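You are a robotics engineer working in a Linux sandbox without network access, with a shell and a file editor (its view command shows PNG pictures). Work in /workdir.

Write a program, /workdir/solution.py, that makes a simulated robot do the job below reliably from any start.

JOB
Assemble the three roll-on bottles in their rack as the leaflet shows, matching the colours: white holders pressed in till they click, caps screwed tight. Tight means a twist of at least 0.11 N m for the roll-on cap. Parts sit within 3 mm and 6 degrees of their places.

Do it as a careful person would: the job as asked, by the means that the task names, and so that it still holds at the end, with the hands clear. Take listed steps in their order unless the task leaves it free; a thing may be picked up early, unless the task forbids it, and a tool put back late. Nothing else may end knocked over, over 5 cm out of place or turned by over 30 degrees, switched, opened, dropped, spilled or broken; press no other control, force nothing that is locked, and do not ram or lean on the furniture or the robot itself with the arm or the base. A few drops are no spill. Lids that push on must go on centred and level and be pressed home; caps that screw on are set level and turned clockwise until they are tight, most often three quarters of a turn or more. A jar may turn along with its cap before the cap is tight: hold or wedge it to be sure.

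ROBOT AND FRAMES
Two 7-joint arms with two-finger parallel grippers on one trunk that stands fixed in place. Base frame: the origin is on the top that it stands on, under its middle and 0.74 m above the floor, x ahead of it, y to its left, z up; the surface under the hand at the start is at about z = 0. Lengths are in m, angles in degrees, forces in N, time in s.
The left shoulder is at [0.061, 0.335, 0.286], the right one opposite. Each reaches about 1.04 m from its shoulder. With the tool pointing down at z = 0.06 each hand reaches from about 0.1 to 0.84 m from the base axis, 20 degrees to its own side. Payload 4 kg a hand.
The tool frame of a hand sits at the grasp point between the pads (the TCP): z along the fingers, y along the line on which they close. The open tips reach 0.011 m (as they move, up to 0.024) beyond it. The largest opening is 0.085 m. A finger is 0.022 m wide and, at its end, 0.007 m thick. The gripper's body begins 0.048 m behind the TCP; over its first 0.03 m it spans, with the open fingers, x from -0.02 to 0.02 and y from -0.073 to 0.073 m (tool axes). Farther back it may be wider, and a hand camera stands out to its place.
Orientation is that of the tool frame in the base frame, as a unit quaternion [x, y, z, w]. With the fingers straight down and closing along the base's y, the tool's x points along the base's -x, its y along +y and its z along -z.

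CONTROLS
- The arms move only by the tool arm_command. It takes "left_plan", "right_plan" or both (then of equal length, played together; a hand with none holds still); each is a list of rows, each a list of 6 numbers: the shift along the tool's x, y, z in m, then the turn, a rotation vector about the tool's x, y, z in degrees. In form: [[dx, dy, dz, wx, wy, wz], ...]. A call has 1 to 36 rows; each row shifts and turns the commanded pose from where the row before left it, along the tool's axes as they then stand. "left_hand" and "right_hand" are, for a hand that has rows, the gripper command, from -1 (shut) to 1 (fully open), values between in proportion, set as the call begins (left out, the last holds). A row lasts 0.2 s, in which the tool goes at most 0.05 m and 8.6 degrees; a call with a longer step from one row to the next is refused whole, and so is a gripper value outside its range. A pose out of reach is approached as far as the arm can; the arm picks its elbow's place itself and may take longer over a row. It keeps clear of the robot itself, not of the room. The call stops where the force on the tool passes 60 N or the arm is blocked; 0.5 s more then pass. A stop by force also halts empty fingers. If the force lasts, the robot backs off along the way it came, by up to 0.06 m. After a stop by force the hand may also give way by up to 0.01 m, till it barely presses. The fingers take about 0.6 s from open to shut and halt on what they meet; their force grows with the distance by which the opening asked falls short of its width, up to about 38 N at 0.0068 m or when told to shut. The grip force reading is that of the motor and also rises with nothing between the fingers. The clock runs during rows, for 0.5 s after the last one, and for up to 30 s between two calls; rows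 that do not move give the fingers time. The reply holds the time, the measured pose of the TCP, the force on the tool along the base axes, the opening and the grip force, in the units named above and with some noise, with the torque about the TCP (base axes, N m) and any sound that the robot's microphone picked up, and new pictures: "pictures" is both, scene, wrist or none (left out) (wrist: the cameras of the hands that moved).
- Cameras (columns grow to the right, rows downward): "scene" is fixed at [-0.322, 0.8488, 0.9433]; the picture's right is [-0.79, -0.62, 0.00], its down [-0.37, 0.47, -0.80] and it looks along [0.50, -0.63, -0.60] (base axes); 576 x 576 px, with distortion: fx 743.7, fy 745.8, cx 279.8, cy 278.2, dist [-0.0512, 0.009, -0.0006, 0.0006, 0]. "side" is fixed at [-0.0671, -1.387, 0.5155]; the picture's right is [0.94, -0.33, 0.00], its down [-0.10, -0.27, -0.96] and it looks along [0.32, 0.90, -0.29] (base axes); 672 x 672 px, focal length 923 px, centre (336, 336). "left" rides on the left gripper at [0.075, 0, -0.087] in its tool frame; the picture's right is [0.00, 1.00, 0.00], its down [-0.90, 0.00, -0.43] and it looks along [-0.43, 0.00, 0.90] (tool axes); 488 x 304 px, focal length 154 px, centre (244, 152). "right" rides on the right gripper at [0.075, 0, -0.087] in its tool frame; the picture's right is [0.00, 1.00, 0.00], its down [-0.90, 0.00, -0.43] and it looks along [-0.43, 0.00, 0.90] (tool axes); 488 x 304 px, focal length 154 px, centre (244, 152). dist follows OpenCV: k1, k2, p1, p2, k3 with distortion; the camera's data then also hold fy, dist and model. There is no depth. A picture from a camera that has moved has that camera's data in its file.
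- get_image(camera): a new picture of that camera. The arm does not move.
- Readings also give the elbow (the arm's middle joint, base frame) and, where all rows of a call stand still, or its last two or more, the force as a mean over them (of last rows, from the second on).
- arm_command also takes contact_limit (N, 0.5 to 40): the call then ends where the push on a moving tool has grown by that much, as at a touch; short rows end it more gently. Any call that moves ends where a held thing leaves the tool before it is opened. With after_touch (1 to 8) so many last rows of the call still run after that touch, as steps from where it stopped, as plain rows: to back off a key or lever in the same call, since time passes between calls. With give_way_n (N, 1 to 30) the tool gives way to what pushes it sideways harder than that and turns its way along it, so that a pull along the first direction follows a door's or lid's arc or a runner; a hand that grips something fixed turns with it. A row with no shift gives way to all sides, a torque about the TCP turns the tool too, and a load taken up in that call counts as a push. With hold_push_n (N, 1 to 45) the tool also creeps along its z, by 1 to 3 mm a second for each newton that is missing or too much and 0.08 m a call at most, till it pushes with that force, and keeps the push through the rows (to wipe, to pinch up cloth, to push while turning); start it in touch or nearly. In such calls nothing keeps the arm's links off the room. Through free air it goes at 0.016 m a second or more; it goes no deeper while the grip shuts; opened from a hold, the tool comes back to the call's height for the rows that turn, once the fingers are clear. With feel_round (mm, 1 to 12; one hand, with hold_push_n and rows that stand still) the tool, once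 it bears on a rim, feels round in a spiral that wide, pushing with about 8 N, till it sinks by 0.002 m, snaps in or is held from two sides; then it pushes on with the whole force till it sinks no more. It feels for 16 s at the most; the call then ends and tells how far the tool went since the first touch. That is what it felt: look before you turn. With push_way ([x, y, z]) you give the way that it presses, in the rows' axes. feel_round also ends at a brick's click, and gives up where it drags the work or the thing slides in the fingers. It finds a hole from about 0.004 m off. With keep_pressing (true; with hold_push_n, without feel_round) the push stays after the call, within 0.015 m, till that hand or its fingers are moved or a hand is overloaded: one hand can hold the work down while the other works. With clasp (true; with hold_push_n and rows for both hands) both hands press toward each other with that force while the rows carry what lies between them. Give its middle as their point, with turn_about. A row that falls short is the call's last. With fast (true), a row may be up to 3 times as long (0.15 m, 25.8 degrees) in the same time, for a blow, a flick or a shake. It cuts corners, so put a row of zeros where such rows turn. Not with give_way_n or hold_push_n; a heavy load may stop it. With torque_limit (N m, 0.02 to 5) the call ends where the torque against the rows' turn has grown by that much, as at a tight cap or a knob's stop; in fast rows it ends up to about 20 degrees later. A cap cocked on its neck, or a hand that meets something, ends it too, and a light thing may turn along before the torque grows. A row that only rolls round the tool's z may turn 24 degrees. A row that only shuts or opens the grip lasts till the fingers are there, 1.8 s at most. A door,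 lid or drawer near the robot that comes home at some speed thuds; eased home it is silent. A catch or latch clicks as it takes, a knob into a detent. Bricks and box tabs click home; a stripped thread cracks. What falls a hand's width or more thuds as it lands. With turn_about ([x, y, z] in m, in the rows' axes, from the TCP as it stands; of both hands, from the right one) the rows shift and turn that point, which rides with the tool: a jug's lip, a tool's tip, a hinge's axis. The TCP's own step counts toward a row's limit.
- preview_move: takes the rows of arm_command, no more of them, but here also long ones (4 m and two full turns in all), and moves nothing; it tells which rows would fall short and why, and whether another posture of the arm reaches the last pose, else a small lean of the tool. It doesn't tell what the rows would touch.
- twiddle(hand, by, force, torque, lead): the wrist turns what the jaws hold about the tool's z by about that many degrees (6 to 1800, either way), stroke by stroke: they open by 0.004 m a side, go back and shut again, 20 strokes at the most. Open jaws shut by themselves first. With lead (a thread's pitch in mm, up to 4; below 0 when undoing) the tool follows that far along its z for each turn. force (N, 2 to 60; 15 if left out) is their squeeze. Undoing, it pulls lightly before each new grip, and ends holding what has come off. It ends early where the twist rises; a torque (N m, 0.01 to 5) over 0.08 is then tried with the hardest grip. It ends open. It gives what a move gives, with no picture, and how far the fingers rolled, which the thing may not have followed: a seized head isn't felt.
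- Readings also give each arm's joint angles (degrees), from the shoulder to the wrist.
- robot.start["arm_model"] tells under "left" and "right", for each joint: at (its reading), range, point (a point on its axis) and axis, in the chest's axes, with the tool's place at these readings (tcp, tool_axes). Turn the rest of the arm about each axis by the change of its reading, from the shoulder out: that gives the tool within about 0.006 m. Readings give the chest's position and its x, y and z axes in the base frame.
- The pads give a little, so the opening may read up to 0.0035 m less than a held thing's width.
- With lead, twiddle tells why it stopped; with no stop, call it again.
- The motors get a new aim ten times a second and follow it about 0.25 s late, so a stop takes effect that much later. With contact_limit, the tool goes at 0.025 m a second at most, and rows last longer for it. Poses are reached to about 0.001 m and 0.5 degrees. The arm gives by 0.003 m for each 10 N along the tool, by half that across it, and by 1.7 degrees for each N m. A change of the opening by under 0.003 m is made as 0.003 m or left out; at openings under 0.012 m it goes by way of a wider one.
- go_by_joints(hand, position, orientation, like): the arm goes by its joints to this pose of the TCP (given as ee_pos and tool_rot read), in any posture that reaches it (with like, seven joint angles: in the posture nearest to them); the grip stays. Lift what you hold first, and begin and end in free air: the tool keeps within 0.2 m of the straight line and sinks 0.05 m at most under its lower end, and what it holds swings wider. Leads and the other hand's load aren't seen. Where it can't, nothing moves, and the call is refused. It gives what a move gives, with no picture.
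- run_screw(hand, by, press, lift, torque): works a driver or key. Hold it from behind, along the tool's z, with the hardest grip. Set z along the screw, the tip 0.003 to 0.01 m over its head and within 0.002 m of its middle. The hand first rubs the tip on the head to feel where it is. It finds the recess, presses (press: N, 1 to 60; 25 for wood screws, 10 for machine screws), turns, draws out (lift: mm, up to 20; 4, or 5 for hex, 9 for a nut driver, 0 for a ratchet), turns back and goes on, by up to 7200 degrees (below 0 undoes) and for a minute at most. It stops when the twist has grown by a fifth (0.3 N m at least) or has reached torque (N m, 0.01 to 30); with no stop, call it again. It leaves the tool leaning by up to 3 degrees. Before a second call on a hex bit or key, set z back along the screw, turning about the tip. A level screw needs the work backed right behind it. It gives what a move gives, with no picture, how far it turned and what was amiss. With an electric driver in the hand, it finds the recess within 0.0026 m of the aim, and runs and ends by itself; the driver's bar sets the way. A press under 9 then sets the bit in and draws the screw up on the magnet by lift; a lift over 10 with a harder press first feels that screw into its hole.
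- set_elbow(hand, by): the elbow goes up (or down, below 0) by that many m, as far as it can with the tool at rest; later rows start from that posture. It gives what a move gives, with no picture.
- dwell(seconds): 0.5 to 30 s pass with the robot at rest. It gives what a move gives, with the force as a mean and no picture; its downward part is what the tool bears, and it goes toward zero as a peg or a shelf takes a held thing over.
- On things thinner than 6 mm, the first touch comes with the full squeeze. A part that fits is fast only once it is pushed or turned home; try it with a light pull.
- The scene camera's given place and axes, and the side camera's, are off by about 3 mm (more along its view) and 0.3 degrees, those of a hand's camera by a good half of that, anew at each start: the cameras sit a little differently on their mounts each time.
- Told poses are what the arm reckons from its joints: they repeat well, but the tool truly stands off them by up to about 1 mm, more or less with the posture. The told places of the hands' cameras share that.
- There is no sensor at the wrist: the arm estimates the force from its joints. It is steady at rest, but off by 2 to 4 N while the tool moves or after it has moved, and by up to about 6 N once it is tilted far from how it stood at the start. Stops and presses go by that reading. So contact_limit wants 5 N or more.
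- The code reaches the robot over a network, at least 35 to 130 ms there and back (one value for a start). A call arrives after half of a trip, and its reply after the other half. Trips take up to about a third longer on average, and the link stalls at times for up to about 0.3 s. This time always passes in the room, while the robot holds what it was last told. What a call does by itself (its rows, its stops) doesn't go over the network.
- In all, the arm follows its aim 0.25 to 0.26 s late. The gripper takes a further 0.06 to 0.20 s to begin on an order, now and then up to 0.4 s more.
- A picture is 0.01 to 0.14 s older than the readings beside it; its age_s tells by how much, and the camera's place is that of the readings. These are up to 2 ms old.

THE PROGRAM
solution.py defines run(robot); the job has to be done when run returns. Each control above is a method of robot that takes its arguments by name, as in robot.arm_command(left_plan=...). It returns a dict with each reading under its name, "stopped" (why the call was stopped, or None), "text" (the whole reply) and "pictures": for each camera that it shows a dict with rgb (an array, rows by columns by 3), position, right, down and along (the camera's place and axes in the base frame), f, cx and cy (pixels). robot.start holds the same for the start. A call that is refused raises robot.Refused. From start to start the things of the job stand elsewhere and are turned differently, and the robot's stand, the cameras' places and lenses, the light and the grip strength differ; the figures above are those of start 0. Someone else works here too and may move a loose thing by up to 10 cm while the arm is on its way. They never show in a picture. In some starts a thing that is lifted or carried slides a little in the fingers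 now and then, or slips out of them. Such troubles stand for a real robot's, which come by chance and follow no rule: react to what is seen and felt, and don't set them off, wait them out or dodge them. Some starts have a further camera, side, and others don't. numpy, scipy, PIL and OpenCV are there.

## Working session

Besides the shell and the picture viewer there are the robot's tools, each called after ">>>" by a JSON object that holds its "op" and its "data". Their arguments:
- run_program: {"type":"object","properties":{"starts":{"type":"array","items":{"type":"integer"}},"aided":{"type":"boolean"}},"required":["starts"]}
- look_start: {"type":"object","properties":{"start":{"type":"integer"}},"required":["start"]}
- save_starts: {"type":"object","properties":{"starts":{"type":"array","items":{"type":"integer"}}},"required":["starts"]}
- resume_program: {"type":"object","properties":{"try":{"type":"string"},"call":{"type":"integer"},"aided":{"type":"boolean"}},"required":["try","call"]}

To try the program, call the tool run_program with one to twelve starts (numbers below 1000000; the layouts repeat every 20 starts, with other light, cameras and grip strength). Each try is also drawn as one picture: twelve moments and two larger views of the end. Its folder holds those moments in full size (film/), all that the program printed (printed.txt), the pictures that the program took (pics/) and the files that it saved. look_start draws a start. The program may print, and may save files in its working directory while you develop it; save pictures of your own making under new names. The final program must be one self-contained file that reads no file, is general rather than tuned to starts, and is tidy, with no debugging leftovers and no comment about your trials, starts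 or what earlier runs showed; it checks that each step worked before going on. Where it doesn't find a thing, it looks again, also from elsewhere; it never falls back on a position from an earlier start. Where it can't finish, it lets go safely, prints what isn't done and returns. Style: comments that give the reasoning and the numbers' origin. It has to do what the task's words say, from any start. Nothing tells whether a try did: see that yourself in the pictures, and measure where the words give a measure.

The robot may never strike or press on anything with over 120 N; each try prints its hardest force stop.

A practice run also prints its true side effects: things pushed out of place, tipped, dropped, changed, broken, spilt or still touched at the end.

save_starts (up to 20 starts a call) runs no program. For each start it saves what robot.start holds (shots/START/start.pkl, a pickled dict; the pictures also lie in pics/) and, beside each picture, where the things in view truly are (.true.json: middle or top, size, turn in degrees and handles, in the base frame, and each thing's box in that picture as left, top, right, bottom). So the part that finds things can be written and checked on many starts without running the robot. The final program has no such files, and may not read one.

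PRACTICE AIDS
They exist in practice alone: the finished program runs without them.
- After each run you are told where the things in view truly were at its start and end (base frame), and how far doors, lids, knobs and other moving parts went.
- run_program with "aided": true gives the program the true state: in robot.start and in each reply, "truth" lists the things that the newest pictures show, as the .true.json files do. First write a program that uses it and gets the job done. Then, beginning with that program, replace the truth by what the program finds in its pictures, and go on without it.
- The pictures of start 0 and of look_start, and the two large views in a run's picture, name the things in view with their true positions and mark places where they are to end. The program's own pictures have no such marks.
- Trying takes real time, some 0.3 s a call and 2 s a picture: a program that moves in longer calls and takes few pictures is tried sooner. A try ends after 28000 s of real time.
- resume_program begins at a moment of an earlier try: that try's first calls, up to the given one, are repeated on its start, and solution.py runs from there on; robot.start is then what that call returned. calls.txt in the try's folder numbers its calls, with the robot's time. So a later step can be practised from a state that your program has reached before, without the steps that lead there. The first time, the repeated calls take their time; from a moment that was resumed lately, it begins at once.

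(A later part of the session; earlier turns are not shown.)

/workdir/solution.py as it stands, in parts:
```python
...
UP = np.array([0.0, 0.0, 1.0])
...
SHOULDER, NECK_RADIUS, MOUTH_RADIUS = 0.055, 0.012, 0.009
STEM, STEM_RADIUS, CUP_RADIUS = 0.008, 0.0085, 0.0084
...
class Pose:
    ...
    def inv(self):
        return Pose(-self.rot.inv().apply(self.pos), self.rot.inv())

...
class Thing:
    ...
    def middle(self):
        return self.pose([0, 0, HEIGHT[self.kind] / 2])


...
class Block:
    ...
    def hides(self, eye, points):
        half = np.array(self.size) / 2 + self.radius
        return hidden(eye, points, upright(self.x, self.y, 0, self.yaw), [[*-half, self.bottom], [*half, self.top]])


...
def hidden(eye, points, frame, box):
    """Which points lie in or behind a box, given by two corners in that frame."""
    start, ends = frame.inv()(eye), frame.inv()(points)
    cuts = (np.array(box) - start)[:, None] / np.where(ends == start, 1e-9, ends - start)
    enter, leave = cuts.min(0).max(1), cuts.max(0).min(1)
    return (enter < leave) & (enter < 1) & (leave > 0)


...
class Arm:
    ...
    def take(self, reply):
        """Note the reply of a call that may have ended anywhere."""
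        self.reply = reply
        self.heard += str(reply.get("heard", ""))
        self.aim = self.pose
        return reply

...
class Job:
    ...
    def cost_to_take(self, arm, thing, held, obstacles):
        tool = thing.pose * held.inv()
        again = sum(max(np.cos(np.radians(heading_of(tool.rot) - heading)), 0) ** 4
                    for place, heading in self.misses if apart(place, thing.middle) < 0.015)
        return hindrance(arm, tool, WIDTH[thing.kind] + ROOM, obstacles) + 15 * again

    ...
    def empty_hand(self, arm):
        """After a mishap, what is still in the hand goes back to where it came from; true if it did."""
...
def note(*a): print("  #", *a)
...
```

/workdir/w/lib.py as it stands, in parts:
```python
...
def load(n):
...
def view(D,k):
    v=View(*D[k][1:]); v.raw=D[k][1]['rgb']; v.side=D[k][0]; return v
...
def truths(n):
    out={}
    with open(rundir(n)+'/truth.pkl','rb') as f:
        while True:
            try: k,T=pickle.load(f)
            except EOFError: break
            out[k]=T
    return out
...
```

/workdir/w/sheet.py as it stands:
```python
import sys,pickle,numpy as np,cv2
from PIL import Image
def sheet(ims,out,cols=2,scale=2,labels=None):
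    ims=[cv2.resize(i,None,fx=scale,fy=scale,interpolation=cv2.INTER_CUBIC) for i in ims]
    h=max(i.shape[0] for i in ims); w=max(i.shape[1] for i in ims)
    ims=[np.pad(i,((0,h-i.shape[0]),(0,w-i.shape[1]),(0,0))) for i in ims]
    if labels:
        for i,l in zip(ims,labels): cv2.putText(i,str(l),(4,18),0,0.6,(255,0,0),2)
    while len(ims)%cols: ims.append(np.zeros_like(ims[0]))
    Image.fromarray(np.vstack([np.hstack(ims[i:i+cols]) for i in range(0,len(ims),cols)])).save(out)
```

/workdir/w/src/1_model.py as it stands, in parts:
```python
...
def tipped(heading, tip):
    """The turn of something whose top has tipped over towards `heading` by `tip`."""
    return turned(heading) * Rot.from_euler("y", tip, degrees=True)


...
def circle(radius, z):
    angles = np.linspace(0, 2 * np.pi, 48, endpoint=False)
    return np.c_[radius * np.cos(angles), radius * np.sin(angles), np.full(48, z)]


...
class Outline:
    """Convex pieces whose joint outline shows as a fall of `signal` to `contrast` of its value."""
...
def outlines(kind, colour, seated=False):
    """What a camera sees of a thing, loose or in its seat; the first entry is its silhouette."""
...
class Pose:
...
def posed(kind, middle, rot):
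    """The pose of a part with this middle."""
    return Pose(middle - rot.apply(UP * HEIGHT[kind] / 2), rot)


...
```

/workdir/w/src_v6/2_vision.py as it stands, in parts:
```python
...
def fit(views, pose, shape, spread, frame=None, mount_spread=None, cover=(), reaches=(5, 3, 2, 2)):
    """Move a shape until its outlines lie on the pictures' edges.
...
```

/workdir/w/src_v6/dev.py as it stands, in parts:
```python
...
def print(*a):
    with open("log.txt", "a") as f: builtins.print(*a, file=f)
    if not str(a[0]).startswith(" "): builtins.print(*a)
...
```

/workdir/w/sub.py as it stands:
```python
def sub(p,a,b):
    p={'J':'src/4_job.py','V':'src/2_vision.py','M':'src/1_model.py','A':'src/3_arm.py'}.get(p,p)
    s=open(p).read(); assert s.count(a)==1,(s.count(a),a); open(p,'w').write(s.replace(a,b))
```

```bash
cd /workdir/w; python3 - <<'E'
import pickle
A=pickle.load(open('a.pkl','rb'));B=pickle.load(open('b.pkl','rb'))
key=lambda r:(r[0],tuple(r[1]),tuple(r[5]))
a={key(r):r for r in A if r[3]!='FALSE'}
for r in B:
    if r[3]=='FALSE': continue
    o=a[key(r)]
    if 'BAD' in (r[3],o[3]) or r[4]=='holder' and r[2]=='near' and r[6]>20:
        print(r[0][1],r[1],r[2],r[4],r[6],o[3],o[7][:2],'->',r[3],r[7][:2])
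for R in (A,B): print('FALSE near',[(r[0][1],r[4][-6:],r[5][:2],r[6],r[7][0][0]) for r in R if r[3]=='FALSE' and r[2]=='near' and r[7][0][0]>.62])
E
```

```text
17 [59, 60] near holder 180 OK [(180, 0.71, 34)] -> OK [(180, 0.63, 36)]
17 [67, 68] near holder 180 OK [(180, 0.65, 26), (76, 0.65, 21)] -> OK [(180, 0.62, 33), (76, 0.65, 21)]
17 [78, 79] near holder 180 BAD [(71, 0.55, 11), (73, 0.53, 8)] -> OK [(180, 0.59, 27), (71, 0.55, 11)]
17 [98, 99] far holder 180 OK [(180, 0.64, 23), (81, 0.69, 23)] -> BAD [(81, 0.69, 23), (70, 0.66, 21)]
17 [138, 139] near holder 90 BAD [(77, 0.52, 8)] -> BAD [(77, 0.52, 8)]
17 [142, 143] near holder 90 BAD [(61, 0.6, 28), (180, 0.62, 22)] -> BAD [(61, 0.6, 28), (180, 0.59, 27)]
17 [149, 150] near holder 90 BAD [(180, 0.57, 15), (78, 0.57, 13)] -> BAD [(180, 0.53, 15), (78, 0.57, 13)]
17 [153, 154] near holder 69 OK [(67, 0.88, 46), (180, 0.66, 27)] -> OK [(67, 0.88, 46), (180, 0.58, 26)]
17 [166, 167] near holder 90 OK [(80, 0.84, 41), (180, 0.52, 10)] -> OK [(80, 0.84, 41)]
15 [94, 95] near holder 69 OK [(66, 0.77, 52), (180, 0.51, 7)] -> OK [(66, 0.77, 52)]
15 [98, 99] near holder 69 OK [(66, 0.65, 36), (68, 0.58, 22)] -> OK [(66, 0.65, 36), (68, 0.58, 22)]
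16 [67, 68] near holder 90 BAD [(63, 0.65, 38), (180, 0.68, 31)] -> BAD [(63, 0.65, 38), (180, 0.6, 30)]
16 [79, 80] near holder 90 BAD [(63, 0.6, 28), (180, 0.62, 22)] -> BAD [(63, 0.6, 28), (180, 0.56, 21)]
16 [92, 93] near holder 69 OK [(67, 0.85, 74), (67, 0.85, 73)] -> OK [(67, 0.85, 74), (67, 0.85, 73)]
16 [101, 102] near holder 69 OK [(66, 0.73, 45), (66, 0.72, 44)] -> OK [(66, 0.73, 45), (66, 0.72, 44)]
0 [149, 150] far cap 0 BAD [(0, 0.89, 63), (88, 0.59, 22)] -> BAD [(0, 0.89, 63), (88, 0.59, 22)]
0 [151, 152] near cap 0 BAD [(0, 1.01, 88), (89, 0.73, 45)] -> BAD [(0, 1.01, 88), (89, 0.73, 45)]
0 [158, 159] near cap 0 BAD [(0, 1.01, 87), (88, 0.76, 51)] -> BAD [(0, 1.01, 87), (88, 0.76, 51)]
FALSE near [(17, 'holder', [0.13, 0.067], 180, np.float64(0.76)), (17, 'et cap', [0.252, -0.06], 110, np.float64(0.73)), (15, 'holder', [0.239, -0.007], 75, np.float64(0.64)), (16, 'bottle', [0.407, -0.458], 109, np.float64(0.63)), (16, 'bottle', [0.405, -0.461], 90, np.float64(0.73)), (6, 'holder', [0.133, 0.11], 70, np.float64(0.69)), (6, 't ball', [0.638, -0.029], 0, np.float64(0.63)), (0, 'holder', [0.195, 0.057], 63, np.float64(0.77))]
FALSE near [(17, 'holder', [0.13, 0.066], 180, np.float64(0.72)), (17, 'et cap', [0.252, -0.06], 110, np.float64(0.73)), (15, 'holder', [0.239, -0.007], 75, np.float64(0.64)), (16, 'bottle', [0.407, -0.458], 109, np.float64(0.63)), (16, 'bottle', [0.405, -0.461], 90, np.float64(0.73)), (6, 'holder', [0.133, 0.11], 70, np.float64(0.69)), (6, 't ball', [0.638, -0.029], 0, np.float64(0.63)), (0, 'holder', [0.195, 0.057], 63, np.float64(0.77))]
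```

```bash
cd /workdir/w; cat > t23.py <<'E'
from lib import *
n=(31,17); D=load(n); T=truths(n)
for ks in ([70],[130],[137],[67,68],[85,86],[92,93],[78,79],[115,116]):
    vs=[view(D,k) for k in ks]
    c=[t for t in T[ks[0]] if t['name']=='ball holder' and t['centre'][2]<.03]
    t=min(c,key=lambda t:np.linalg.norm(np.array(t['centre'])-vs[0].tool.pos))
    pose=posed('holder',np.array(t['centre']),tipped(0,180))
    o=outlines('holder','white')
    row=[]
    for shape in ([o[0]],o[:2],[o[0],Outline('white',.92,[circle(.008,0)],(-90,-18))],[o[0],Outline('white',.92,[circle(.009,0)],(-90,-18))]):
        f=fit(vs,pose,shape,[.005,.005,.008*(len(ks)>1),0,0,0],frame=Pose(np.array(t['centre']),Rot.identity()))
        row.append(f'{f.share:.2f} {f.matched.astype(int)}/{f.visible.astype(int)} {((f.pose.pos-pose.pos)*1000).round(1)}')
    print(ks,' | '.join(row))
E
python3 t23.py | tail -8
```

```text
[70] 0.51 [45]/[89] [ 0.3 -0.3  0. ] | 0.54 [45 26]/[89 43] [ 0.5 -0.3  0. ] | 0.52 [45 22]/[89 41] [ 0.2 -0.4  0. ] | 0.65 [48 40]/[90 46] [ 0.9 -0.3  0. ]
[130] 0.54 [47]/[87] [-0.2  0.4  0. ] | 0.60 [43 36]/[88 43] [-0.2  0.5  0. ] | 0.61 [47 30]/[87 40] [-0.5  0.2  0. ] | 0.59 [46 33]/[89 45] [0.  0.6 0. ]
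[137] 0.71 [65]/[92] [-0.8  0.5  0. ] | 0.72 [65 39]/[92 52] [-0.9  0.4  0. ] | 0.72 [65 36]/[92 49] [-0.8  0.3  0. ] | 0.68 [66 34]/[92 55] [-0.8  0.5  0. ]
[67, 68] 0.75 [97]/[130] [ 0.  -0.2  1.2] | 0.72 [91 48]/[130  63] [ 0.1 -0.4  0.5] | 0.65 [94 30]/[130  60] [ 0.1 -0.3  1.1] | 0.73 [88 55]/[130  66] [ 0.1 -0.4 -0.2]
[85, 86] 0.65 [82]/[127] [-0.7  0.4  0.1] | 0.73 [82 57]/[128  62] [-0.6  0.4 -0.4] | 0.73 [83 52]/[128  58] [-0.4  0.3  0. ] | 0.76 [86 62]/[128  66] [-0.7  0.5 -0.6]
[92, 93] 0.62 [79]/[127] [-0.8  0.2  0.5] | 0.74 [79 60]/[127  62] [-0.7  0.3 -0.3] | 0.70 [81 49]/[127  58] [-0.7  0.2  0.4] | 0.73 [76 64]/[127  66] [-0.6  0.3 -0.7]
[78, 79] 0.62 [79]/[127] [-0.7 -0.1  0.5] | 0.70 [79 53]/[127  62] [-0.9  0.  -0.3] | 0.65 [77 44]/[127  58] [-0.7 -0.2  0.4] | 0.70 [75 61]/[127  66] [-0.9  0.2 -0.8]
[115, 116] 0.65 [82]/[127] [-0.8  0.   1.4] | 0.70 [80 52]/[127  62] [-0.7 -0.2  0.4] | 0.64 [83 36]/[127  58] [-0.7 -0.1  1. ] | 0.70 [73 62]/[127  66] [-0.7  0.  -0.3]
```

```bash
cd /workdir/w; python3 - <<'E'
from sub import sub
sub('M','Outline("white", 0.92, [circle(STEM_RADIUS, 0)], below),','Outline("white", 0.92, [circle(MOUTH_RADIUS, 0)], below),')
sub('V','''SEEN = 0.55  # real parts mostly show 0.7 and more of their outline, drawings and labels under 0.5
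''','''# Real parts mostly show 0.7 and more of their outline, drawings and labels under 0.5.
SEEN, GLIMPSED = 0.55, 0.48
''')
sub('V','if thing.score > 0.48])','if thing.score > GLIMPSED])')
sub('J','if seen.score < SEEN:','if seen.score < GLIMPSED:')
sub('A','''OPEN = 0.085
''','''OPEN = 0.085
CAMERA = [0.075, 0, -0.087]  # in the tool's frame
''')
sub('A','balls = [[0.075, 0, -0.087, 0.03]] +','balls = [[*CAMERA, 0.03]] +')
sub('J','rot.apply([0.075, 0, -0.087])','rot.apply(CAMERA)')
sub('J','''    def cost_to_take(self, arm, thing, held, obstacles):
        tool = thing.pose * held.inv()
''','''    def cost_to_take(self, arm, thing, held, obstacles):
        """The hindrance, and more for a side that has failed before or from which the part is hidden."""
        tool = thing.pose * held.inv()
        eye = tool(CAMERA) + UP * 0.04
        blind = any(block.hides(eye, thing.middle[None])[0] for block in obstacles)
''')
sub('J','obstacles) + 15 * again','obstacles) + 15 * again + 20 * blind')
E
cat > final.sh <<'E'
#!/bin/bash
cd /workdir/w/src; cat [0-9]*.py | grep -v '^\s*note(' > /workdir/solution.py
python3 -m py_compile /workdir/solution.py && rm -rf /workdir/__pycache__
E
chmod +x final.sh; ./final.sh; cd ..; wc solution.py; awk 'length>120{print FILENAME": "FNR": "length": "$0}' solution.py; grep -n "note\b" solution.py; python3 -m pyflakes solution.py 2>&1 | head; python3 - <<'E'
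import ast,collections
src=open('/workdir/solution.py').read(); t=ast.parse(src)
loads=collections.Counter([n.id for n in ast.walk(t) if isinstance(n,ast.Name) and isinstance(n.ctx,ast.Load)]+[n.attr for n in ast.walk(t) if isinstance(n,ast.Attribute) and isinstance(n.ctx,ast.Load)])
for n in ast.walk(t):
    if isinstance(n,(ast.FunctionDef,ast.ClassDef)) and not loads[n.name] and not n.name.startswith('__'): print('unused def',n.name)
    if isinstance(n,ast.Name) and isinstance(n.ctx,ast.Store) and not loads[n.id] and n.id!='_': print('unused name',n.id,n.lineno)
    if isinstance(n,ast.alias) and not loads[n.asname or n.name]: print('unused import',n.name)
    if isinstance(n,ast.FunctionDef):
        L={x.id for x in ast.walk(n) if isinstance(x,ast.Name) and isinstance(x.ctx,ast.Load)}
        for x in ast.walk(n):
            if isinstance(x,ast.Name) and isinstance(x.ctx,ast.Store) and x.id not in L and x.id!='_': print('unused local',n.name,x.id)
        for a in n.args.args:
            if a.arg not in L and a.arg!='self': print('unused arg',n.name,a.arg)
E
```

```text
 1493  8750 71226 solution.py
solution.py: 781: 121:                                                  orientation=pose.rot.as_quat().tolist(), like=like.tolist()))["stopped"]
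python3.13: No module named pyflakes
unused def run
```

```bash
cd /workdir/w; python3 - <<'E'
from sub import sub
sub('A','''        return self.take(self.robot.go_by_joints(hand=self.side, position=pose.pos.tolist(),
                                                 orientation=pose.rot.as_quat().tolist(), like=like.tolist()))["stopped"]
''','''        reply = self.robot.go_by_joints(hand=self.side, position=pose.pos.tolist(),
                                        orientation=pose.rot.as_quat().tolist(), like=like.tolist())
        return self.take(reply)["stopped"]
''')
sub('J','''        """After a stop: the hands let go and get clear."""
        for arm in self.kinds:
            try:
''','''        """After a stop: the hands put back what they hold, let go and get clear."""
        for arm, kinds in self.kinds.items():
            try:
                if self.load and self.load.part.kind in kinds:
                    self.empty_hand(arm)
''')
sub('J','''    except (Trouble, robot.Refused) as trouble:
        print(f"Stopping''','''    except Exception as trouble:  # whatever it is, the hands must end empty and clear
        print(f"Stopping''')
E
./final.sh; cd ..; awk 'length>120' solution.py; tail -32 solution.py; grep -n -i -E "start [0-9]|trial|earlier|run [0-9]|truth|open\(" solution.py; cp solution.py w/final_v1.py; md5sum solution.py
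```

```text
        self.calibrate(self.right)
        self.right.go_home()
        self.calibrate(self.left)
        for arm, kinds in self.kinds.items():
            self.fallen = False
            for kind, colour in product(kinds, HUES):
                # A part can go in only if those under it are in.
                if next(step for step in self.to_do if step[1] == colour) == (kind, colour):
                    self.assemble(arm, kind, colour)
            arm.go_home()

    def withdraw(self):
        """After a stop: the hands put back what they hold, let go and get clear."""
        for arm, kinds in self.kinds.items():
            try:
                if self.load and self.load.part.kind in kinds:
                    self.empty_hand(arm)
                arm.grip(min(arm.opening + ROOM, OPEN))
                arm.go_home()
            except (Trouble, self.robot.Refused) as trouble:
                print(f"The {arm.side} arm stays where it is: {trouble}.")


def run(robot):
    job = Job(robot)
    try:
        job.do()
    except Exception as trouble:  # whatever it is, the hands must end empty and clear
        print(f"Stopping: {trouble}.")
        job.withdraw()
    for kind, colour in job.to_do:
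        print(f"Not done: the {kind} for the {colour} pocket.")
6464edc1a88ec4fb3c89551612669239  solution.py
```

>>> {"op": "run_program", "data": {"starts": [100,101,102,103,104,105,106,107,108,109]}}

```text
start 100: the program ran to its end; ended at 959 s after 456 calls; force stops 0; side effects: none; picture: runs/032_start100/film.png
truly, at the start (base frame, m): capping rack middle [0.258, -0.022, 0.015], turned 140.0 degrees; roll-on bottle middle [0.451, 0.275, 0.04], turned -77.0 degrees; roller ball middle [0.3, -0.457, 0.013], turned -90.0 degrees; roll-on bottle middle [0.467, 0.205, 0.04], turned -77.0 degrees; roller ball middle [0.3, -0.313, 0.013], turned -90.0 degrees; roll-on bottle middle [0.435, 0.345, 0.04], turned -77.0 degrees; roller ball middle [0.3, -0.385, 0.013], turned -90.0 degrees; ball holder middle [0.318, 0.318, 0.015], turned -77.0 degrees; roll-on cap middle [0.42, -0.313, 0.023], turned -90.0 degrees; ball holder middle [0.334, 0.248, 0.015], turned -77.0 degrees; roll-on cap middle [0.42, -0.385, 0.023], turned -90.0 degrees; ball holder middle [0.351, 0.178, 0.015], turned -77.0 degrees; roll-on cap middle [0.42, -0.457, 0.023], turned -90.0 degrees; roll-on leaflet middle [0.622, -0.444, 0.133], turned -91.0 degrees; first roll-on tray middle [0.393, 0.262, 0.006], turned -77.0 degrees; second roll-on tray middle [0.36, -0.385, 0.006], turned -90.0 degrees
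truly, at the end (base frame, m): capping rack middle [0.258, -0.022, 0.015], turned 140.0 degrees; roll-on bottle middle [0.303, -0.071, 0.045], turned 48.0 degrees; roller ball middle [0.303, -0.071, 0.089], turned 20.0 degrees; roll-on bottle middle [0.253, -0.028, 0.045], turned -132.0 degrees; roller ball middle [0.252, -0.028, 0.089], turned 4.0 degrees; roll-on bottle middle [0.202, 0.014, 0.045], turned -132.0 degrees; roller ball middle [0.202, 0.014, 0.089], turned -54.0 degrees; ball holder middle [0.202, 0.014, 0.081], turned -70.0 degrees; roll-on cap middle [0.303, -0.071, 0.084], turned 138.0 degrees; ball holder middle [0.253, -0.028, 0.081], turned -59.0 degrees; roll-on cap middle [0.253, -0.028, 0.084], turned -177.0 degrees; ball holder middle [0.303, -0.071, 0.081], turned -44.0 degrees; roll-on cap middle [0.202, 0.014, 0.084], turned -176.0 degrees; second roll-on tray middle [0.36, -0.385, 0.006], turned -90.0 degrees; small parcel middle [0.2, 0.75, 0.16], turned 0.0 degrees; first roll-on tray middle [0.393, 0.262, 0.006], turned -77.0 degrees
Mishap: the violet bottle slid in the fingers.
Mishap: the violet bottle slid in the fingers.

start 101: the program ran to its end; ended at 861 s after 412 calls; force stops 0; side effects: none; picture: runs/032_start101/film.png
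truly, at the start (base frame, m): capping rack middle [0.14, -0.039, 0.015], turned 69.0 degrees; roll-on bottle middle [0.422, 0.405, 0.04], turned -96.0 degrees; roller ball middle [0.244, -0.375, 0.013], turned -87.0 degrees; roll-on bottle middle [0.415, 0.333, 0.04], turned -96.0 degrees; roller ball middle [0.237, -0.231, 0.013], turned -87.0 degrees; roll-on bottle middle [0.43, 0.477, 0.04], turned -96.0 degrees; roller ball middle [0.24, -0.303, 0.013], turned -87.0 degrees; ball holder middle [0.311, 0.489, 0.015], turned -96.0 degrees; roll-on cap middle [0.356, -0.225, 0.023], turned -87.0 degrees; ball holder middle [0.303, 0.418, 0.015], turned -96.0 degrees; roll-on cap middle [0.36, -0.296, 0.023], turned -87.0 degrees; ball holder middle [0.295, 0.346, 0.015], turned -96.0 degrees; roll-on cap middle [0.364, -0.368, 0.023], turned -87.0 degrees; roll-on leaflet middle [0.56, -0.33, 0.133], turned -90.0 degrees; second roll-on tray middle [0.3, -0.3, 0.006], turned -87.0 degrees; first roll-on tray middle [0.363, 0.411, 0.006], turned -96.0 degrees
truly, at the end (base frame, m): capping rack middle [0.14, -0.039, 0.015], turned 69.0 degrees; roll-on bottle middle [0.108, -0.097, 0.045], turned 156.0 degrees; roller ball middle [0.108, -0.098, 0.089], turned -38.0 degrees; roll-on bottle middle [0.133, -0.036, 0.045], turned -114.0 degrees; roller ball middle [0.133, -0.036, 0.089], turned -113.0 degrees; roll-on bottle middle [0.157, 0.026, 0.045], turned 156.0 degrees; roller ball middle [0.157, 0.026, 0.089], turned -79.0 degrees; ball holder middle [0.108, -0.097, 0.081], turned -156.0 degrees; roll-on cap middle [0.108, -0.097, 0.084], turned 85.0 degrees; ball holder middle [0.157, 0.026, 0.081], turned -149.0 degrees; roll-on cap middle [0.133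, -0.036, 0.084], turned 114.0 degrees; ball holder middle [0.133, -0.036, 0.081], turned -135.0 degrees; roll-on cap middle [0.157, 0.026, 0.084], turned 99.0 degrees; first roll-on tray middle [0.363, 0.411, 0.006], turned -96.0 degrees; second roll-on tray middle [0.3, -0.3, 0.006], turned -87.0 degrees; roll-on leaflet middle [0.56, -0.33, 0.133], turned -90.0 degrees
Mishap: the white holder is not where it was.

start 102: the program ran to its end; ended at 970 s after 468 calls; force stops 0; side effects: none; picture: runs/032_start102/film.png
truly, at the start (base frame, m): capping rack middle [0.194, -0.018, 0.015], turned -97.0 degrees; roll-on bottle middle [0.48, 0.29, 0.04], turned -118.0 degrees; roller ball middle [0.3, -0.407, 0.013], turned -90.0 degrees; roll-on bottle middle [0.446, 0.226, 0.04], turned -118.0 degrees; roller ball middle [0.3, -0.263, 0.013], turned -90.0 degrees; roll-on bottle middle [0.514, 0.353, 0.04], turned -118.0 degrees; roller ball middle [0.3, -0.335, 0.013], turned -90.0 degrees; ball holder middle [0.408, 0.41, 0.015], turned -118.0 degrees; roll-on cap middle [0.42, -0.263, 0.023], turned -90.0 degrees; ball holder middle [0.374, 0.347, 0.015], turned -118.0 degrees; roll-on cap middle [0.42, -0.335, 0.023], turned -90.0 degrees; ball holder middle [0.34, 0.283, 0.015], turned -118.0 degrees; roll-on cap middle [0.42, -0.407, 0.023], turned -90.0 degrees; roll-on leaflet middle [0.616, -0.379, 0.133], turned -92.0 degrees; first roll-on tray middle [0.427, 0.318, 0.006], turned -118.0 degrees; second roll-on tray middle [0.36, -0.335, 0.006], turned -90.0 degrees
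truly, at the end (base frame, m): capping rack middle [0.194, -0.018, 0.015], turned -97.0 degrees; roll-on bottle middle [0.209, 0.047, 0.045], turned 81.0 degrees; roller ball middle [0.209, 0.047, 0.089], turned 65.0 degrees; roll-on bottle middle [0.202, -0.019, 0.045], turned 171.0 degrees; roller ball middle [0.202, -0.019, 0.089], turned 99.0 degrees; roll-on bottle middle [0.194, -0.084, 0.045], turned -99.0 degrees; roller ball middle [0.194, -0.084, 0.089], turned 42.0 degrees; ball holder middle [0.209, 0.047, 0.081], turned 83.0 degrees; roll-on cap middle [0.209, 0.047, 0.084], turned -144.0 degrees; ball holder middle [0.202, -0.019, 0.081], turned 111.0 degrees; roll-on cap middle [0.202, -0.019, 0.084], turned -144.0 degrees; ball holder middle [0.194, -0.084, 0.081], turned 110.0 degrees; roll-on cap middle [0.194, -0.084, 0.084], turned -129.0 degrees; second roll-on tray middle [0.36, -0.335, 0.006], turned -90.0 degrees; first roll-on tray middle [0.427, 0.318, 0.006], turned -118.0 degrees; roll-on leaflet middle [0.616, -0.379, 0.133], turned -92.0 degrees
Mishap: the left arm didn't get there (stopped in row 3 (left hand): the held thing left the tool; the commanded pose is now the measured one).
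Standing up the fallen violet bottle.
Mishap: the fingers missed the violet cap.

start 103: the program ran to its end; ended at 695 s after 369 calls; force stops 0; side effects: none; picture: runs/032_start103/film.png
truly, at the start (base frame, m): capping rack middle [0.173, 0.017, 0.015], turned -60.0 degrees; roll-on bottle middle [0.411, 0.336, 0.04], turned -76.0 degrees; roller ball middle [0.24, -0.415, 0.013], turned -91.0 degrees; roll-on bottle middle [0.429, 0.266, 0.04], turned -76.0 degrees; roller ball middle [0.243, -0.271, 0.013], turned -91.0 degrees; roll-on bottle middle [0.394, 0.406, 0.04], turned -76.0 degrees; roller ball middle [0.241, -0.343, 0.013], turned -91.0 degrees; ball holder middle [0.278, 0.377, 0.015], turned -76.0 degrees; roll-on cap middle [0.363, -0.273, 0.023], turned -91.0 degrees; ball holder middle [0.295, 0.307, 0.015], turned -76.0 degrees; roll-on cap middle [0.361, -0.345, 0.023], turned -91.0 degrees; ball holder middle [0.312, 0.238, 0.015], turned -76.0 degrees; roll-on cap middle [0.36, -0.417, 0.023], turned -91.0 degrees; roll-on leaflet middle [0.568, -0.4, 0.133], turned -91.0 degrees; second roll-on tray middle [0.301, -0.344, 0.006], turned -91.0 degrees; first roll-on tray middle [0.353, 0.322, 0.006], turned -76.0 degrees
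truly, at the end (base frame, m): capping rack middle [0.174, 0.017, 0.015], turned -60.0 degrees; roll-on bottle middle [0.148, 0.079, 0.045], turned -153.0 degrees; roller ball middle [0.147, 0.079, 0.089], turned 75.0 degrees; roll-on bottle middle [0.18, 0.021, 0.045], turned -153.0 degrees; roller ball middle [0.181, 0.021, 0.089], turned 97.0 degrees; roll-on bottle middle [0.213, -0.036, 0.045], turned -153.0 degrees; roller ball middle [0.213, -0.036, 0.089], turned 74.0 degrees; ball holder middle [0.213, -0.036, 0.081], turned 131.0 degrees; roll-on cap middle [0.148, 0.079, 0.084], turned -138.0 degrees; ball holder middle [0.18, 0.021, 0.081], turned 147.0 degrees; roll-on cap middle [0.18, 0.021, 0.084], turned -122.0 degrees; ball holder middle [0.148, 0.079, 0.081], turned 161.0 degrees; roll-on cap middle [0.213, -0.036, 0.084], turned -109.0 degrees; second roll-on tray middle [0.301, -0.344, 0.006], turned -91.0 degrees; first roll-on tray middle [0.353, 0.322, 0.006], turned -76.0 degrees; roll-on leaflet middle [0.568, -0.4, 0.133], turned -91.0 degrees

start 104: the program ran to its end; ended at 849 s after 412 calls; force stops 0; side effects: none; picture: runs/032_start104/film.png
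truly, at the start (base frame, m): capping rack middle [0.195, 0.052, 0.015], turned 113.0 degrees; roll-on bottle middle [0.43, 0.382, 0.04], turned -75.0 degrees; roller ball middle [0.247, -0.391, 0.013], turned -90.0 degrees; roll-on bottle middle [0.449, 0.312, 0.04], turned -75.0 degrees; roller ball middle [0.248, -0.247, 0.013], turned -90.0 degrees; roll-on bottle middle [0.411, 0.451, 0.04], turned -75.0 degrees; roller ball middle [0.248, -0.319, 0.013], turned -90.0 degrees; ball holder middle [0.295, 0.419, 0.015], turned -75.0 degrees; roll-on cap middle [0.368, -0.248, 0.023], turned -90.0 degrees; ball holder middle [0.314, 0.35, 0.015], turned -75.0 degrees; roll-on cap middle [0.368, -0.32, 0.023], turned -90.0 degrees; ball holder middle [0.333, 0.28, 0.015], turned -75.0 degrees; roll-on cap middle [0.367, -0.392, 0.023], turned -90.0 degrees; roll-on leaflet middle [0.56, -0.33, 0.133], turned -90.0 degrees; first roll-on tray middle [0.372, 0.366, 0.006], turned -75.0 degrees; second roll-on tray middle [0.308, -0.32, 0.006], turned -90.0 degrees
truly, at the end (base frame, m): capping rack middle [0.195, 0.052, 0.015], turned 112.0 degrees; roll-on bottle middle [0.213, -0.012, 0.045], turned 20.0 degrees; roller ball middle [0.213, -0.011, 0.089], turned -54.0 degrees; roll-on bottle middle [0.188, 0.049, 0.045], turned -160.0 degrees; roller ball middle [0.187, 0.049, 0.089], turned -84.0 degrees; roll-on bottle middle [0.163, 0.11, 0.045], turned -160.0 degrees; roller ball middle [0.162, 0.111, 0.089], turned 13.0 degrees; ball holder middle [0.213, -0.012, 0.081], turned -84.0 degrees; roll-on cap middle [0.213, -0.012, 0.084], turned 95.0 degrees; ball holder middle [0.188, 0.049, 0.081], turned -84.0 degrees; roll-on cap middle [0.188,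 0.049, 0.084], turned 108.0 degrees; ball holder middle [0.163, 0.11, 0.081], turned -69.0 degrees; roll-on cap middle [0.163, 0.11, 0.084], turned 155.0 degrees; first roll-on tray middle [0.372, 0.366, 0.006], turned -75.0 degrees; second roll-on tray middle [0.308, -0.32, 0.006], turned -90.0 degrees; roll-on leaflet middle [0.56, -0.33, 0.133], turned -90.0 degrees
Mishap: the green cap is not where it was.

start 105: the program ran to its end; ended at 993 s after 450 calls; force stops 0; side effects: none; picture: runs/032_start105/film.png
truly, at the start (base frame, m): capping rack middle [0.178, 0.035, 0.015], turned -93.0 degrees; roll-on bottle middle [0.388, 0.443, 0.04], turned -99.0 degrees; roller ball middle [0.236, -0.306, 0.013], turned -91.0 degrees; roll-on bottle middle [0.377, 0.372, 0.04], turned -99.0 degrees; roller ball middle [0.239, -0.163, 0.013], turned -91.0 degrees; roll-on bottle middle [0.399, 0.514, 0.04], turned -99.0 degrees; roller ball middle [0.237, -0.234, 0.013], turned -91.0 degrees; ball holder middle [0.281, 0.533, 0.015], turned -99.0 degrees; roll-on cap middle [0.359, -0.165, 0.023], turned -91.0 degrees; ball holder middle [0.269, 0.462, 0.015], turned -99.0 degrees; roll-on cap middle [0.357, -0.237, 0.023], turned -91.0 degrees; ball holder middle [0.258, 0.391, 0.015], turned -99.0 degrees; roll-on cap middle [0.355, -0.309, 0.023], turned -91.0 degrees; roll-on leaflet middle [0.567, -0.316, 0.133], turned -90.0 degrees; second roll-on tray middle [0.297, -0.236, 0.006], turned -91.0 degrees; first roll-on tray middle [0.329, 0.453, 0.006], turned -99.0 degrees
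truly, at the end (base frame, m): capping rack middle [0.178, 0.035, 0.015], turned -93.0 degrees; roll-on bottle middle [0.19, 0.101, 0.045], turned 85.0 degrees; roller ball middle [0.19, 0.1, 0.089], turned 61.0 degrees; roll-on bottle middle [0.186, 0.035, 0.045], turned 175.0 degrees; roller ball middle [0.187, 0.035, 0.089], turned 9.0 degrees; roll-on bottle middle [0.183, -0.031, 0.045], turned 175.0 degrees; roller ball middle [0.183, -0.031, 0.089], turned 97.0 degrees; ball holder middle [0.19, 0.101, 0.081], turned 76.0 degrees; roll-on cap middle [0.19, 0.101, 0.084], turned -152.0 degrees; ball holder middle [0.186, 0.035, 0.081], turned 55.0 degrees; roll-on cap middle [0.186, 0.035, 0.084], turned -142.0 degrees; ball holder middle [0.183, -0.031, 0.081], turned 94.0 degrees; roll-on cap middle [0.183, -0.031, 0.084], turned -147.0 degrees; first roll-on tray middle [0.329, 0.453, 0.006], turned -99.0 degrees; roll-on leaflet middle [0.567, -0.316, 0.133], turned -90.0 degrees; second roll-on tray middle [0.297, -0.236, 0.006], turned -91.0 degrees
Mishap: the pink bottle slid in the fingers.
Mishap: the pink bottle slid in the fingers.

start 106: the program ran to its end; ended at 771 s after 370 calls; force stops 0; side effects: none; picture: runs/032_start106/film.png
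truly, at the start (base frame, m): capping rack middle [0.17, 0.038, 0.015], turned 92.0 degrees; roll-on bottle middle [0.383, 0.348, 0.04], turned -93.0 degrees; roller ball middle [0.237, -0.356, 0.013], turned -90.0 degrees; roll-on bottle middle [0.38, 0.276, 0.04], turned -93.0 degrees; roller ball middle [0.236, -0.212, 0.013], turned -90.0 degrees; roll-on bottle middle [0.387, 0.42, 0.04], turned -93.0 degrees; roller ball middle [0.237, -0.284, 0.013], turned -90.0 degrees; ball holder middle [0.267, 0.426, 0.015], turned -93.0 degrees; roll-on cap middle [0.356, -0.212, 0.023], turned -90.0 degrees; ball holder middle [0.264, 0.354, 0.015], turned -93.0 degrees; roll-on cap middle [0.357, -0.284, 0.023], turned -90.0 degrees; ball holder middle [0.26, 0.282, 0.015], turned -93.0 degrees; roll-on cap middle [0.357, -0.356, 0.023], turned -90.0 degrees; roll-on leaflet middle [0.57, -0.359, 0.133], turned -89.0 degrees; second roll-on tray middle [0.297, -0.284, 0.006], turned -90.0 degrees; first roll-on tray middle [0.324, 0.351, 0.006], turned -93.0 degrees
truly, at the end (base frame, m): capping rack middle [0.169, 0.038, 0.015], turned 91.0 degrees; roll-on bottle middle [0.163, -0.029, 0.045], turned 180.0 degrees; roller ball middle [0.163, -0.028, 0.089], turned -90.0 degrees; roll-on bottle middle [0.161, 0.037, 0.045], turned 179.0 degrees; roller ball middle [0.162, 0.037, 0.089], turned -73.0 degrees; roll-on bottle middle [0.16, 0.103, 0.045], turned 179.0 degrees; roller ball middle [0.16, 0.103, 0.089], turned -87.0 degrees; ball holder middle [0.163, -0.029, 0.081], turned -138.0 degrees; roll-on cap middle [0.163, -0.029, 0.084], turned 89.0 degrees; ball holder middle [0.161, 0.037, 0.081], turned -109.0 degrees; roll-on cap middle [0.161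, 0.037, 0.084], turned 105.0 degrees; ball holder middle [0.16, 0.103, 0.081], turned -93.0 degrees; roll-on cap middle [0.16, 0.103, 0.084], turned 119.0 degrees; first roll-on tray middle [0.324, 0.351, 0.006], turned -93.0 degrees; second roll-on tray middle [0.297, -0.284, 0.006], turned -90.0 degrees; roll-on leaflet middle [0.57, -0.359, 0.133], turned -89.0 degrees

start 107: the program ran to its end; ended at 884 s after 447 calls; force stops 0; side effects: roller pink ball on the floor; picture: runs/032_start107/film.png
truly, at the start (base frame, m): capping rack middle [0.212, 0.196, 0.015], turned -149.0 degrees; roll-on bottle middle [0.415, 0.454, 0.04], turned -87.0 degrees; roller ball middle [0.245, -0.31, 0.013], turned -90.0 degrees; roll-on bottle middle [0.419, 0.382, 0.04], turned -87.0 degrees; roller ball middle [0.245, -0.166, 0.013], turned -90.0 degrees; roll-on bottle middle [0.411, 0.526, 0.04], turned -87.0 degrees; roller ball middle [0.245, -0.238, 0.013], turned -90.0 degrees; ball holder middle [0.291, 0.52, 0.015], turned -87.0 degrees; roll-on cap middle [0.365, -0.166, 0.023], turned -90.0 degrees; ball holder middle [0.295, 0.448, 0.015], turned -87.0 degrees; roll-on cap middle [0.365, -0.238, 0.023], turned -90.0 degrees; ball holder middle [0.299, 0.376, 0.015], turned -87.0 degrees; roll-on cap middle [0.365, -0.31, 0.023], turned -90.0 degrees; first roll-on tray middle [0.355, 0.451, 0.006], turned -87.0 degrees; second roll-on tray middle [0.305, -0.238, 0.006], turned -90.0 degrees; roll-on leaflet middle [0.57, -0.308, 0.133], turned -90.0 degrees
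truly, at the end (base frame, m): capping rack middle [0.212, 0.195, 0.015], turned -150.0 degrees; roll-on bottle middle [0.273, 0.222, 0.045], turned -151.0 degrees; roller ball middle [0.787, -0.009, -0.732], turned 54.0 degrees; roll-on bottle middle [0.216, 0.189, 0.045], turned -62.0 degrees; roller ball middle [0.216, 0.189, 0.089], turned -53.0 degrees; roll-on bottle middle [0.159, 0.155, 0.045], turned -152.0 degrees; roller ball middle [0.159, 0.155, 0.089], turned -6.0 degrees; ball holder middle [0.159, 0.155, 0.081], turned 134.0 degrees; roll-on cap middle [0.273, 0.222, 0.084], turned 163.0 degrees; ball holder middle [0.216, 0.189, 0.081], turned -104.0 degrees; roll-on cap middle [0.216, 0.189, 0.084], turned 163.0 degrees; ball holder middle [0.273, 0.222, 0.081], turned -32.0 degrees; roll-on cap middle [0.159, 0.155, 0.084], turned -174.0 degrees; first roll-on tray middle [0.355, 0.451, 0.006], turned -87.0 degrees; roll-on leaflet middle [0.57, -0.308, 0.133], turned -90.0 degrees; second roll-on tray middle [0.305, -0.238, 0.006], turned -90.0 degrees
Mishap: the right arm didn't get there (stopped (right hand): the held thing left the tool; the commanded pose is now the measured one).

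start 108: the program ran to its end; ended at 851 s after 419 calls; force stops 0; side effects: none; picture: runs/032_start108/film.png
truly, at the start (base frame, m): capping rack middle [0.23, -0.108, 0.015], turned -1.0 degrees; roll-on bottle middle [0.439, 0.361, 0.04], turned -77.0 degrees; roller ball middle [0.287, -0.461, 0.013], turned -93.0 degrees; roll-on bottle middle [0.455, 0.291, 0.04], turned -77.0 degrees; roller ball middle [0.293, -0.317, 0.013], turned -93.0 degrees; roll-on bottle middle [0.423, 0.431, 0.04], turned -77.0 degrees; roller ball middle [0.29, -0.389, 0.013], turned -93.0 degrees; ball holder middle [0.306, 0.405, 0.015], turned -77.0 degrees; roll-on cap middle [0.413, -0.323, 0.023], turned -93.0 degrees; ball holder middle [0.322, 0.334, 0.015], turned -77.0 degrees; roll-on cap middle [0.41, -0.395, 0.023], turned -93.0 degrees; ball holder middle [0.338, 0.264, 0.015], turned -77.0 degrees; roll-on cap middle [0.407, -0.467, 0.023], turned -93.0 degrees; roll-on leaflet middle [0.612, -0.383, 0.133], turned -89.0 degrees; second roll-on tray middle [0.35, -0.392, 0.006], turned -93.0 degrees; first roll-on tray middle [0.381, 0.348, 0.006], turned -77.0 degrees
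truly, at the end (base frame, m): capping rack middle [0.23, -0.108, 0.015], turned -1.0 degrees; roll-on bottle middle [0.164, -0.099, 0.045], turned -93.0 degrees; roller ball middle [0.164, -0.099, 0.089], turned -51.0 degrees; roll-on bottle middle [0.23, -0.1, 0.045], turned -93.0 degrees; roller ball middle [0.23, -0.1, 0.089], turned -101.0 degrees; roll-on bottle middle [0.296, -0.101, 0.045], turned -93.0 degrees; roller ball middle [0.296, -0.102, 0.089], turned -113.0 degrees; ball holder middle [0.23, -0.1, 0.081], turned 175.0 degrees; roll-on cap middle [0.164, -0.099, 0.084], turned 54.0 degrees; ball holder middle [0.164, -0.099, 0.081], turned -166.0 degrees; roll-on cap middle [0.23, -0.1, 0.084], turned 55.0 degrees; ball holder middle [0.296, -0.101, 0.081], turned -157.0 degrees; roll-on cap middle [0.296, -0.101, 0.084], turned 69.0 degrees; second roll-on tray middle [0.35, -0.392, 0.006], turned -93.0 degrees; first roll-on tray middle [0.381, 0.348, 0.006], turned -77.0 degrees; roll-on leaflet middle [0.612, -0.383, 0.133], turned -89.0 degrees
Mishap: the green cap is not where it was.

start 109: the program ran to its end; ended at 723 s after 380 calls; force stops 0; side effects: none; picture: runs/032_start109/film.png
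truly, at the start (base frame, m): capping rack middle [0.211, 0.034, 0.015], turned -55.0 degrees; roll-on bottle middle [0.372, 0.418, 0.04], turned -91.0 degrees; roller ball middle [0.244, -0.345, 0.013], turned -86.0 degrees; roll-on bottle middle [0.371, 0.346, 0.04], turned -91.0 degrees; roller ball middle [0.235, -0.201, 0.013], turned -86.0 degrees; roll-on bottle middle [0.373, 0.49, 0.04], turned -91.0 degrees; roller ball middle [0.24, -0.273, 0.013], turned -86.0 degrees; ball holder middle [0.253, 0.492, 0.015], turned -91.0 degrees; roll-on cap middle [0.355, -0.194, 0.023], turned -86.0 degrees; ball holder middle [0.252, 0.42, 0.015], turned -91.0 degrees; roll-on cap middle [0.36, -0.266, 0.023], turned -86.0 degrees; ball holder middle [0.251, 0.348, 0.015], turned -91.0 degrees; roll-on cap middle [0.364, -0.338, 0.023], turned -86.0 degrees; roll-on leaflet middle [0.565, -0.314, 0.133], turned -92.0 degrees; second roll-on tray middle [0.3, -0.269, 0.006], turned -86.0 degrees; first roll-on tray middle [0.312, 0.419, 0.006], turned -91.0 degrees
truly, at the end (base frame, m): capping rack middle [0.211, 0.034, 0.015], turned -55.0 degrees; roll-on bottle middle [0.18, 0.093, 0.045], turned 33.0 degrees; roller ball middle [0.179, 0.092, 0.09], turned 85.0 degrees; roll-on bottle middle [0.218, 0.039, 0.045], turned -147.0 degrees; roll-on bottle middle [0.255, -0.016, 0.045], turned -147.0 degrees; ball holder middle [0.18, 0.092, 0.082], turned 101.0 degrees; roll-on cap middle [0.18, 0.093, 0.084], turned -144.0 degrees; ball holder middle [0.255, -0.016, 0.081], turned 108.0 degrees; roll-on cap middle [0.218, 0.039, 0.084], turned -129.0 degrees; ball holder middle [0.218, 0.039, 0.081], turned 136.0 degrees; roll-on cap middle [0.255, -0.016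, 0.084], turned -129.0 degrees; first roll-on tray middle [0.312, 0.419, 0.006], turned -91.0 degrees; second roll-on tray middle [0.3, -0.269, 0.006], turned -86.0 degrees; roll-on leaflet middle [0.565, -0.314, 0.133], turned -92.0 degrees
```

```bash
cd /workdir; md5sum solution.py; ls runs/032_start107/pics | grep -c png; ls runs/032_start107/pics | grep right.png | tr '\n' ' '; echo; ls runs/032_start107/pics | sed -n 1,4p; cat runs/032_start107/printed.txt; f=$(ls runs/032_start107/pics/*right.json | sed -n 12p); cat $f
```

```text
6464edc1a88ec4fb3c89551612669239  solution.py
113
000_right.png 012_right.png 016_right.png 020_right.png 024_right.png 028_right.png 285_right.png 289_right.png 292_right.png 296_right.png 303_right.png 306_right.png 309_right.png 313_right.png 316_right.png 319_right.png 322_right.png 326_right.png 329_right.png 333_right.png 337_right.png 344_right.png 348_right.png 351_right.png 354_right.png 357_right.png 361_right.png 365_right.png 369_right.png 376_right.png 379_right.png 382_right.png 386_right.png 389_right.png 392_right.png 396_right.png 400_right.png 415_right.png 418_right.png 421_right.png 424_right.png 427_right.png 431_right.png 435_right.png 439_right.png 453_right.png 456_right.png 459_right.png 462_right.png 465_right.png 469_right.png 473_right.png 477_right.png 493_right.png 
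000_left.json
000_left.png
000_right.json
000_right.png
Mishap: the right arm didn't get there (stopped (right hand): the held thing left the tool; the commanded pose is now the measured one).
{"position": [0.1822, 0.3009, 0.2379], "right": [0.6581, 0.7529, 0.0022], "down": [0.6806, -0.5961, 0.426], "along": [0.322, -0.2789, -0.9047], "f": 154.0, "cx": 244.0, "cy": 152.0, "age_s": 0.031}
```

```bash
cd /workdir/w; python3 - <<'E'
import cv2
from sheet import sheet
ks=[285,289,292,296,303,306,309,313,316]
ims=[cv2.imread(f'/workdir/runs/032_start107/pics/{k}_right.png')[:,:,::-1][20:240,110:380].copy() for k in ks]
sheet(ims,'/workdir/w/z.png',3,1.7,ks)
E
sed -n 255,290p ../runs/032_start107/calls.txt | tr '\n' ';'
```

```text
255 421.4 s get_image;256 422.7 s arm_command;257 424.0 s arm_command;258 425.7 s arm_command;259 425.9 s get_image;260 427.2 s arm_command;261 431.0 s go_by_joints;262 432.6 s arm_command;263 438.4 s go_by_joints;264 439.6 s arm_command;265 439.6 s get_image;266 447.0 s go_by_joints;267 448.2 s arm_command;268 448.3 s get_image;269 455.7 s go_by_joints;270 456.9 s arm_command;271 457.0 s get_image;272 464.4 s go_by_joints;273 465.6 s arm_command;274 465.6 s get_image;275 470.3 s go_by_joints;276 471.5 s arm_command;277 471.5 s get_image;278 473.9 s go_by_joints;279 475.0 s arm_command;280 475.1 s get_image;281 483.0 s go_by_joints;282 484.2 s arm_command;283 484.2 s get_image;284 491.1 s go_by_joints;285 492.3 s arm_command;286 492.3 s get_image;287 497.0 s go_by_joints;288 498.4 s arm_command;289 498.5 s get_image;290 499.8 s arm_command;
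```

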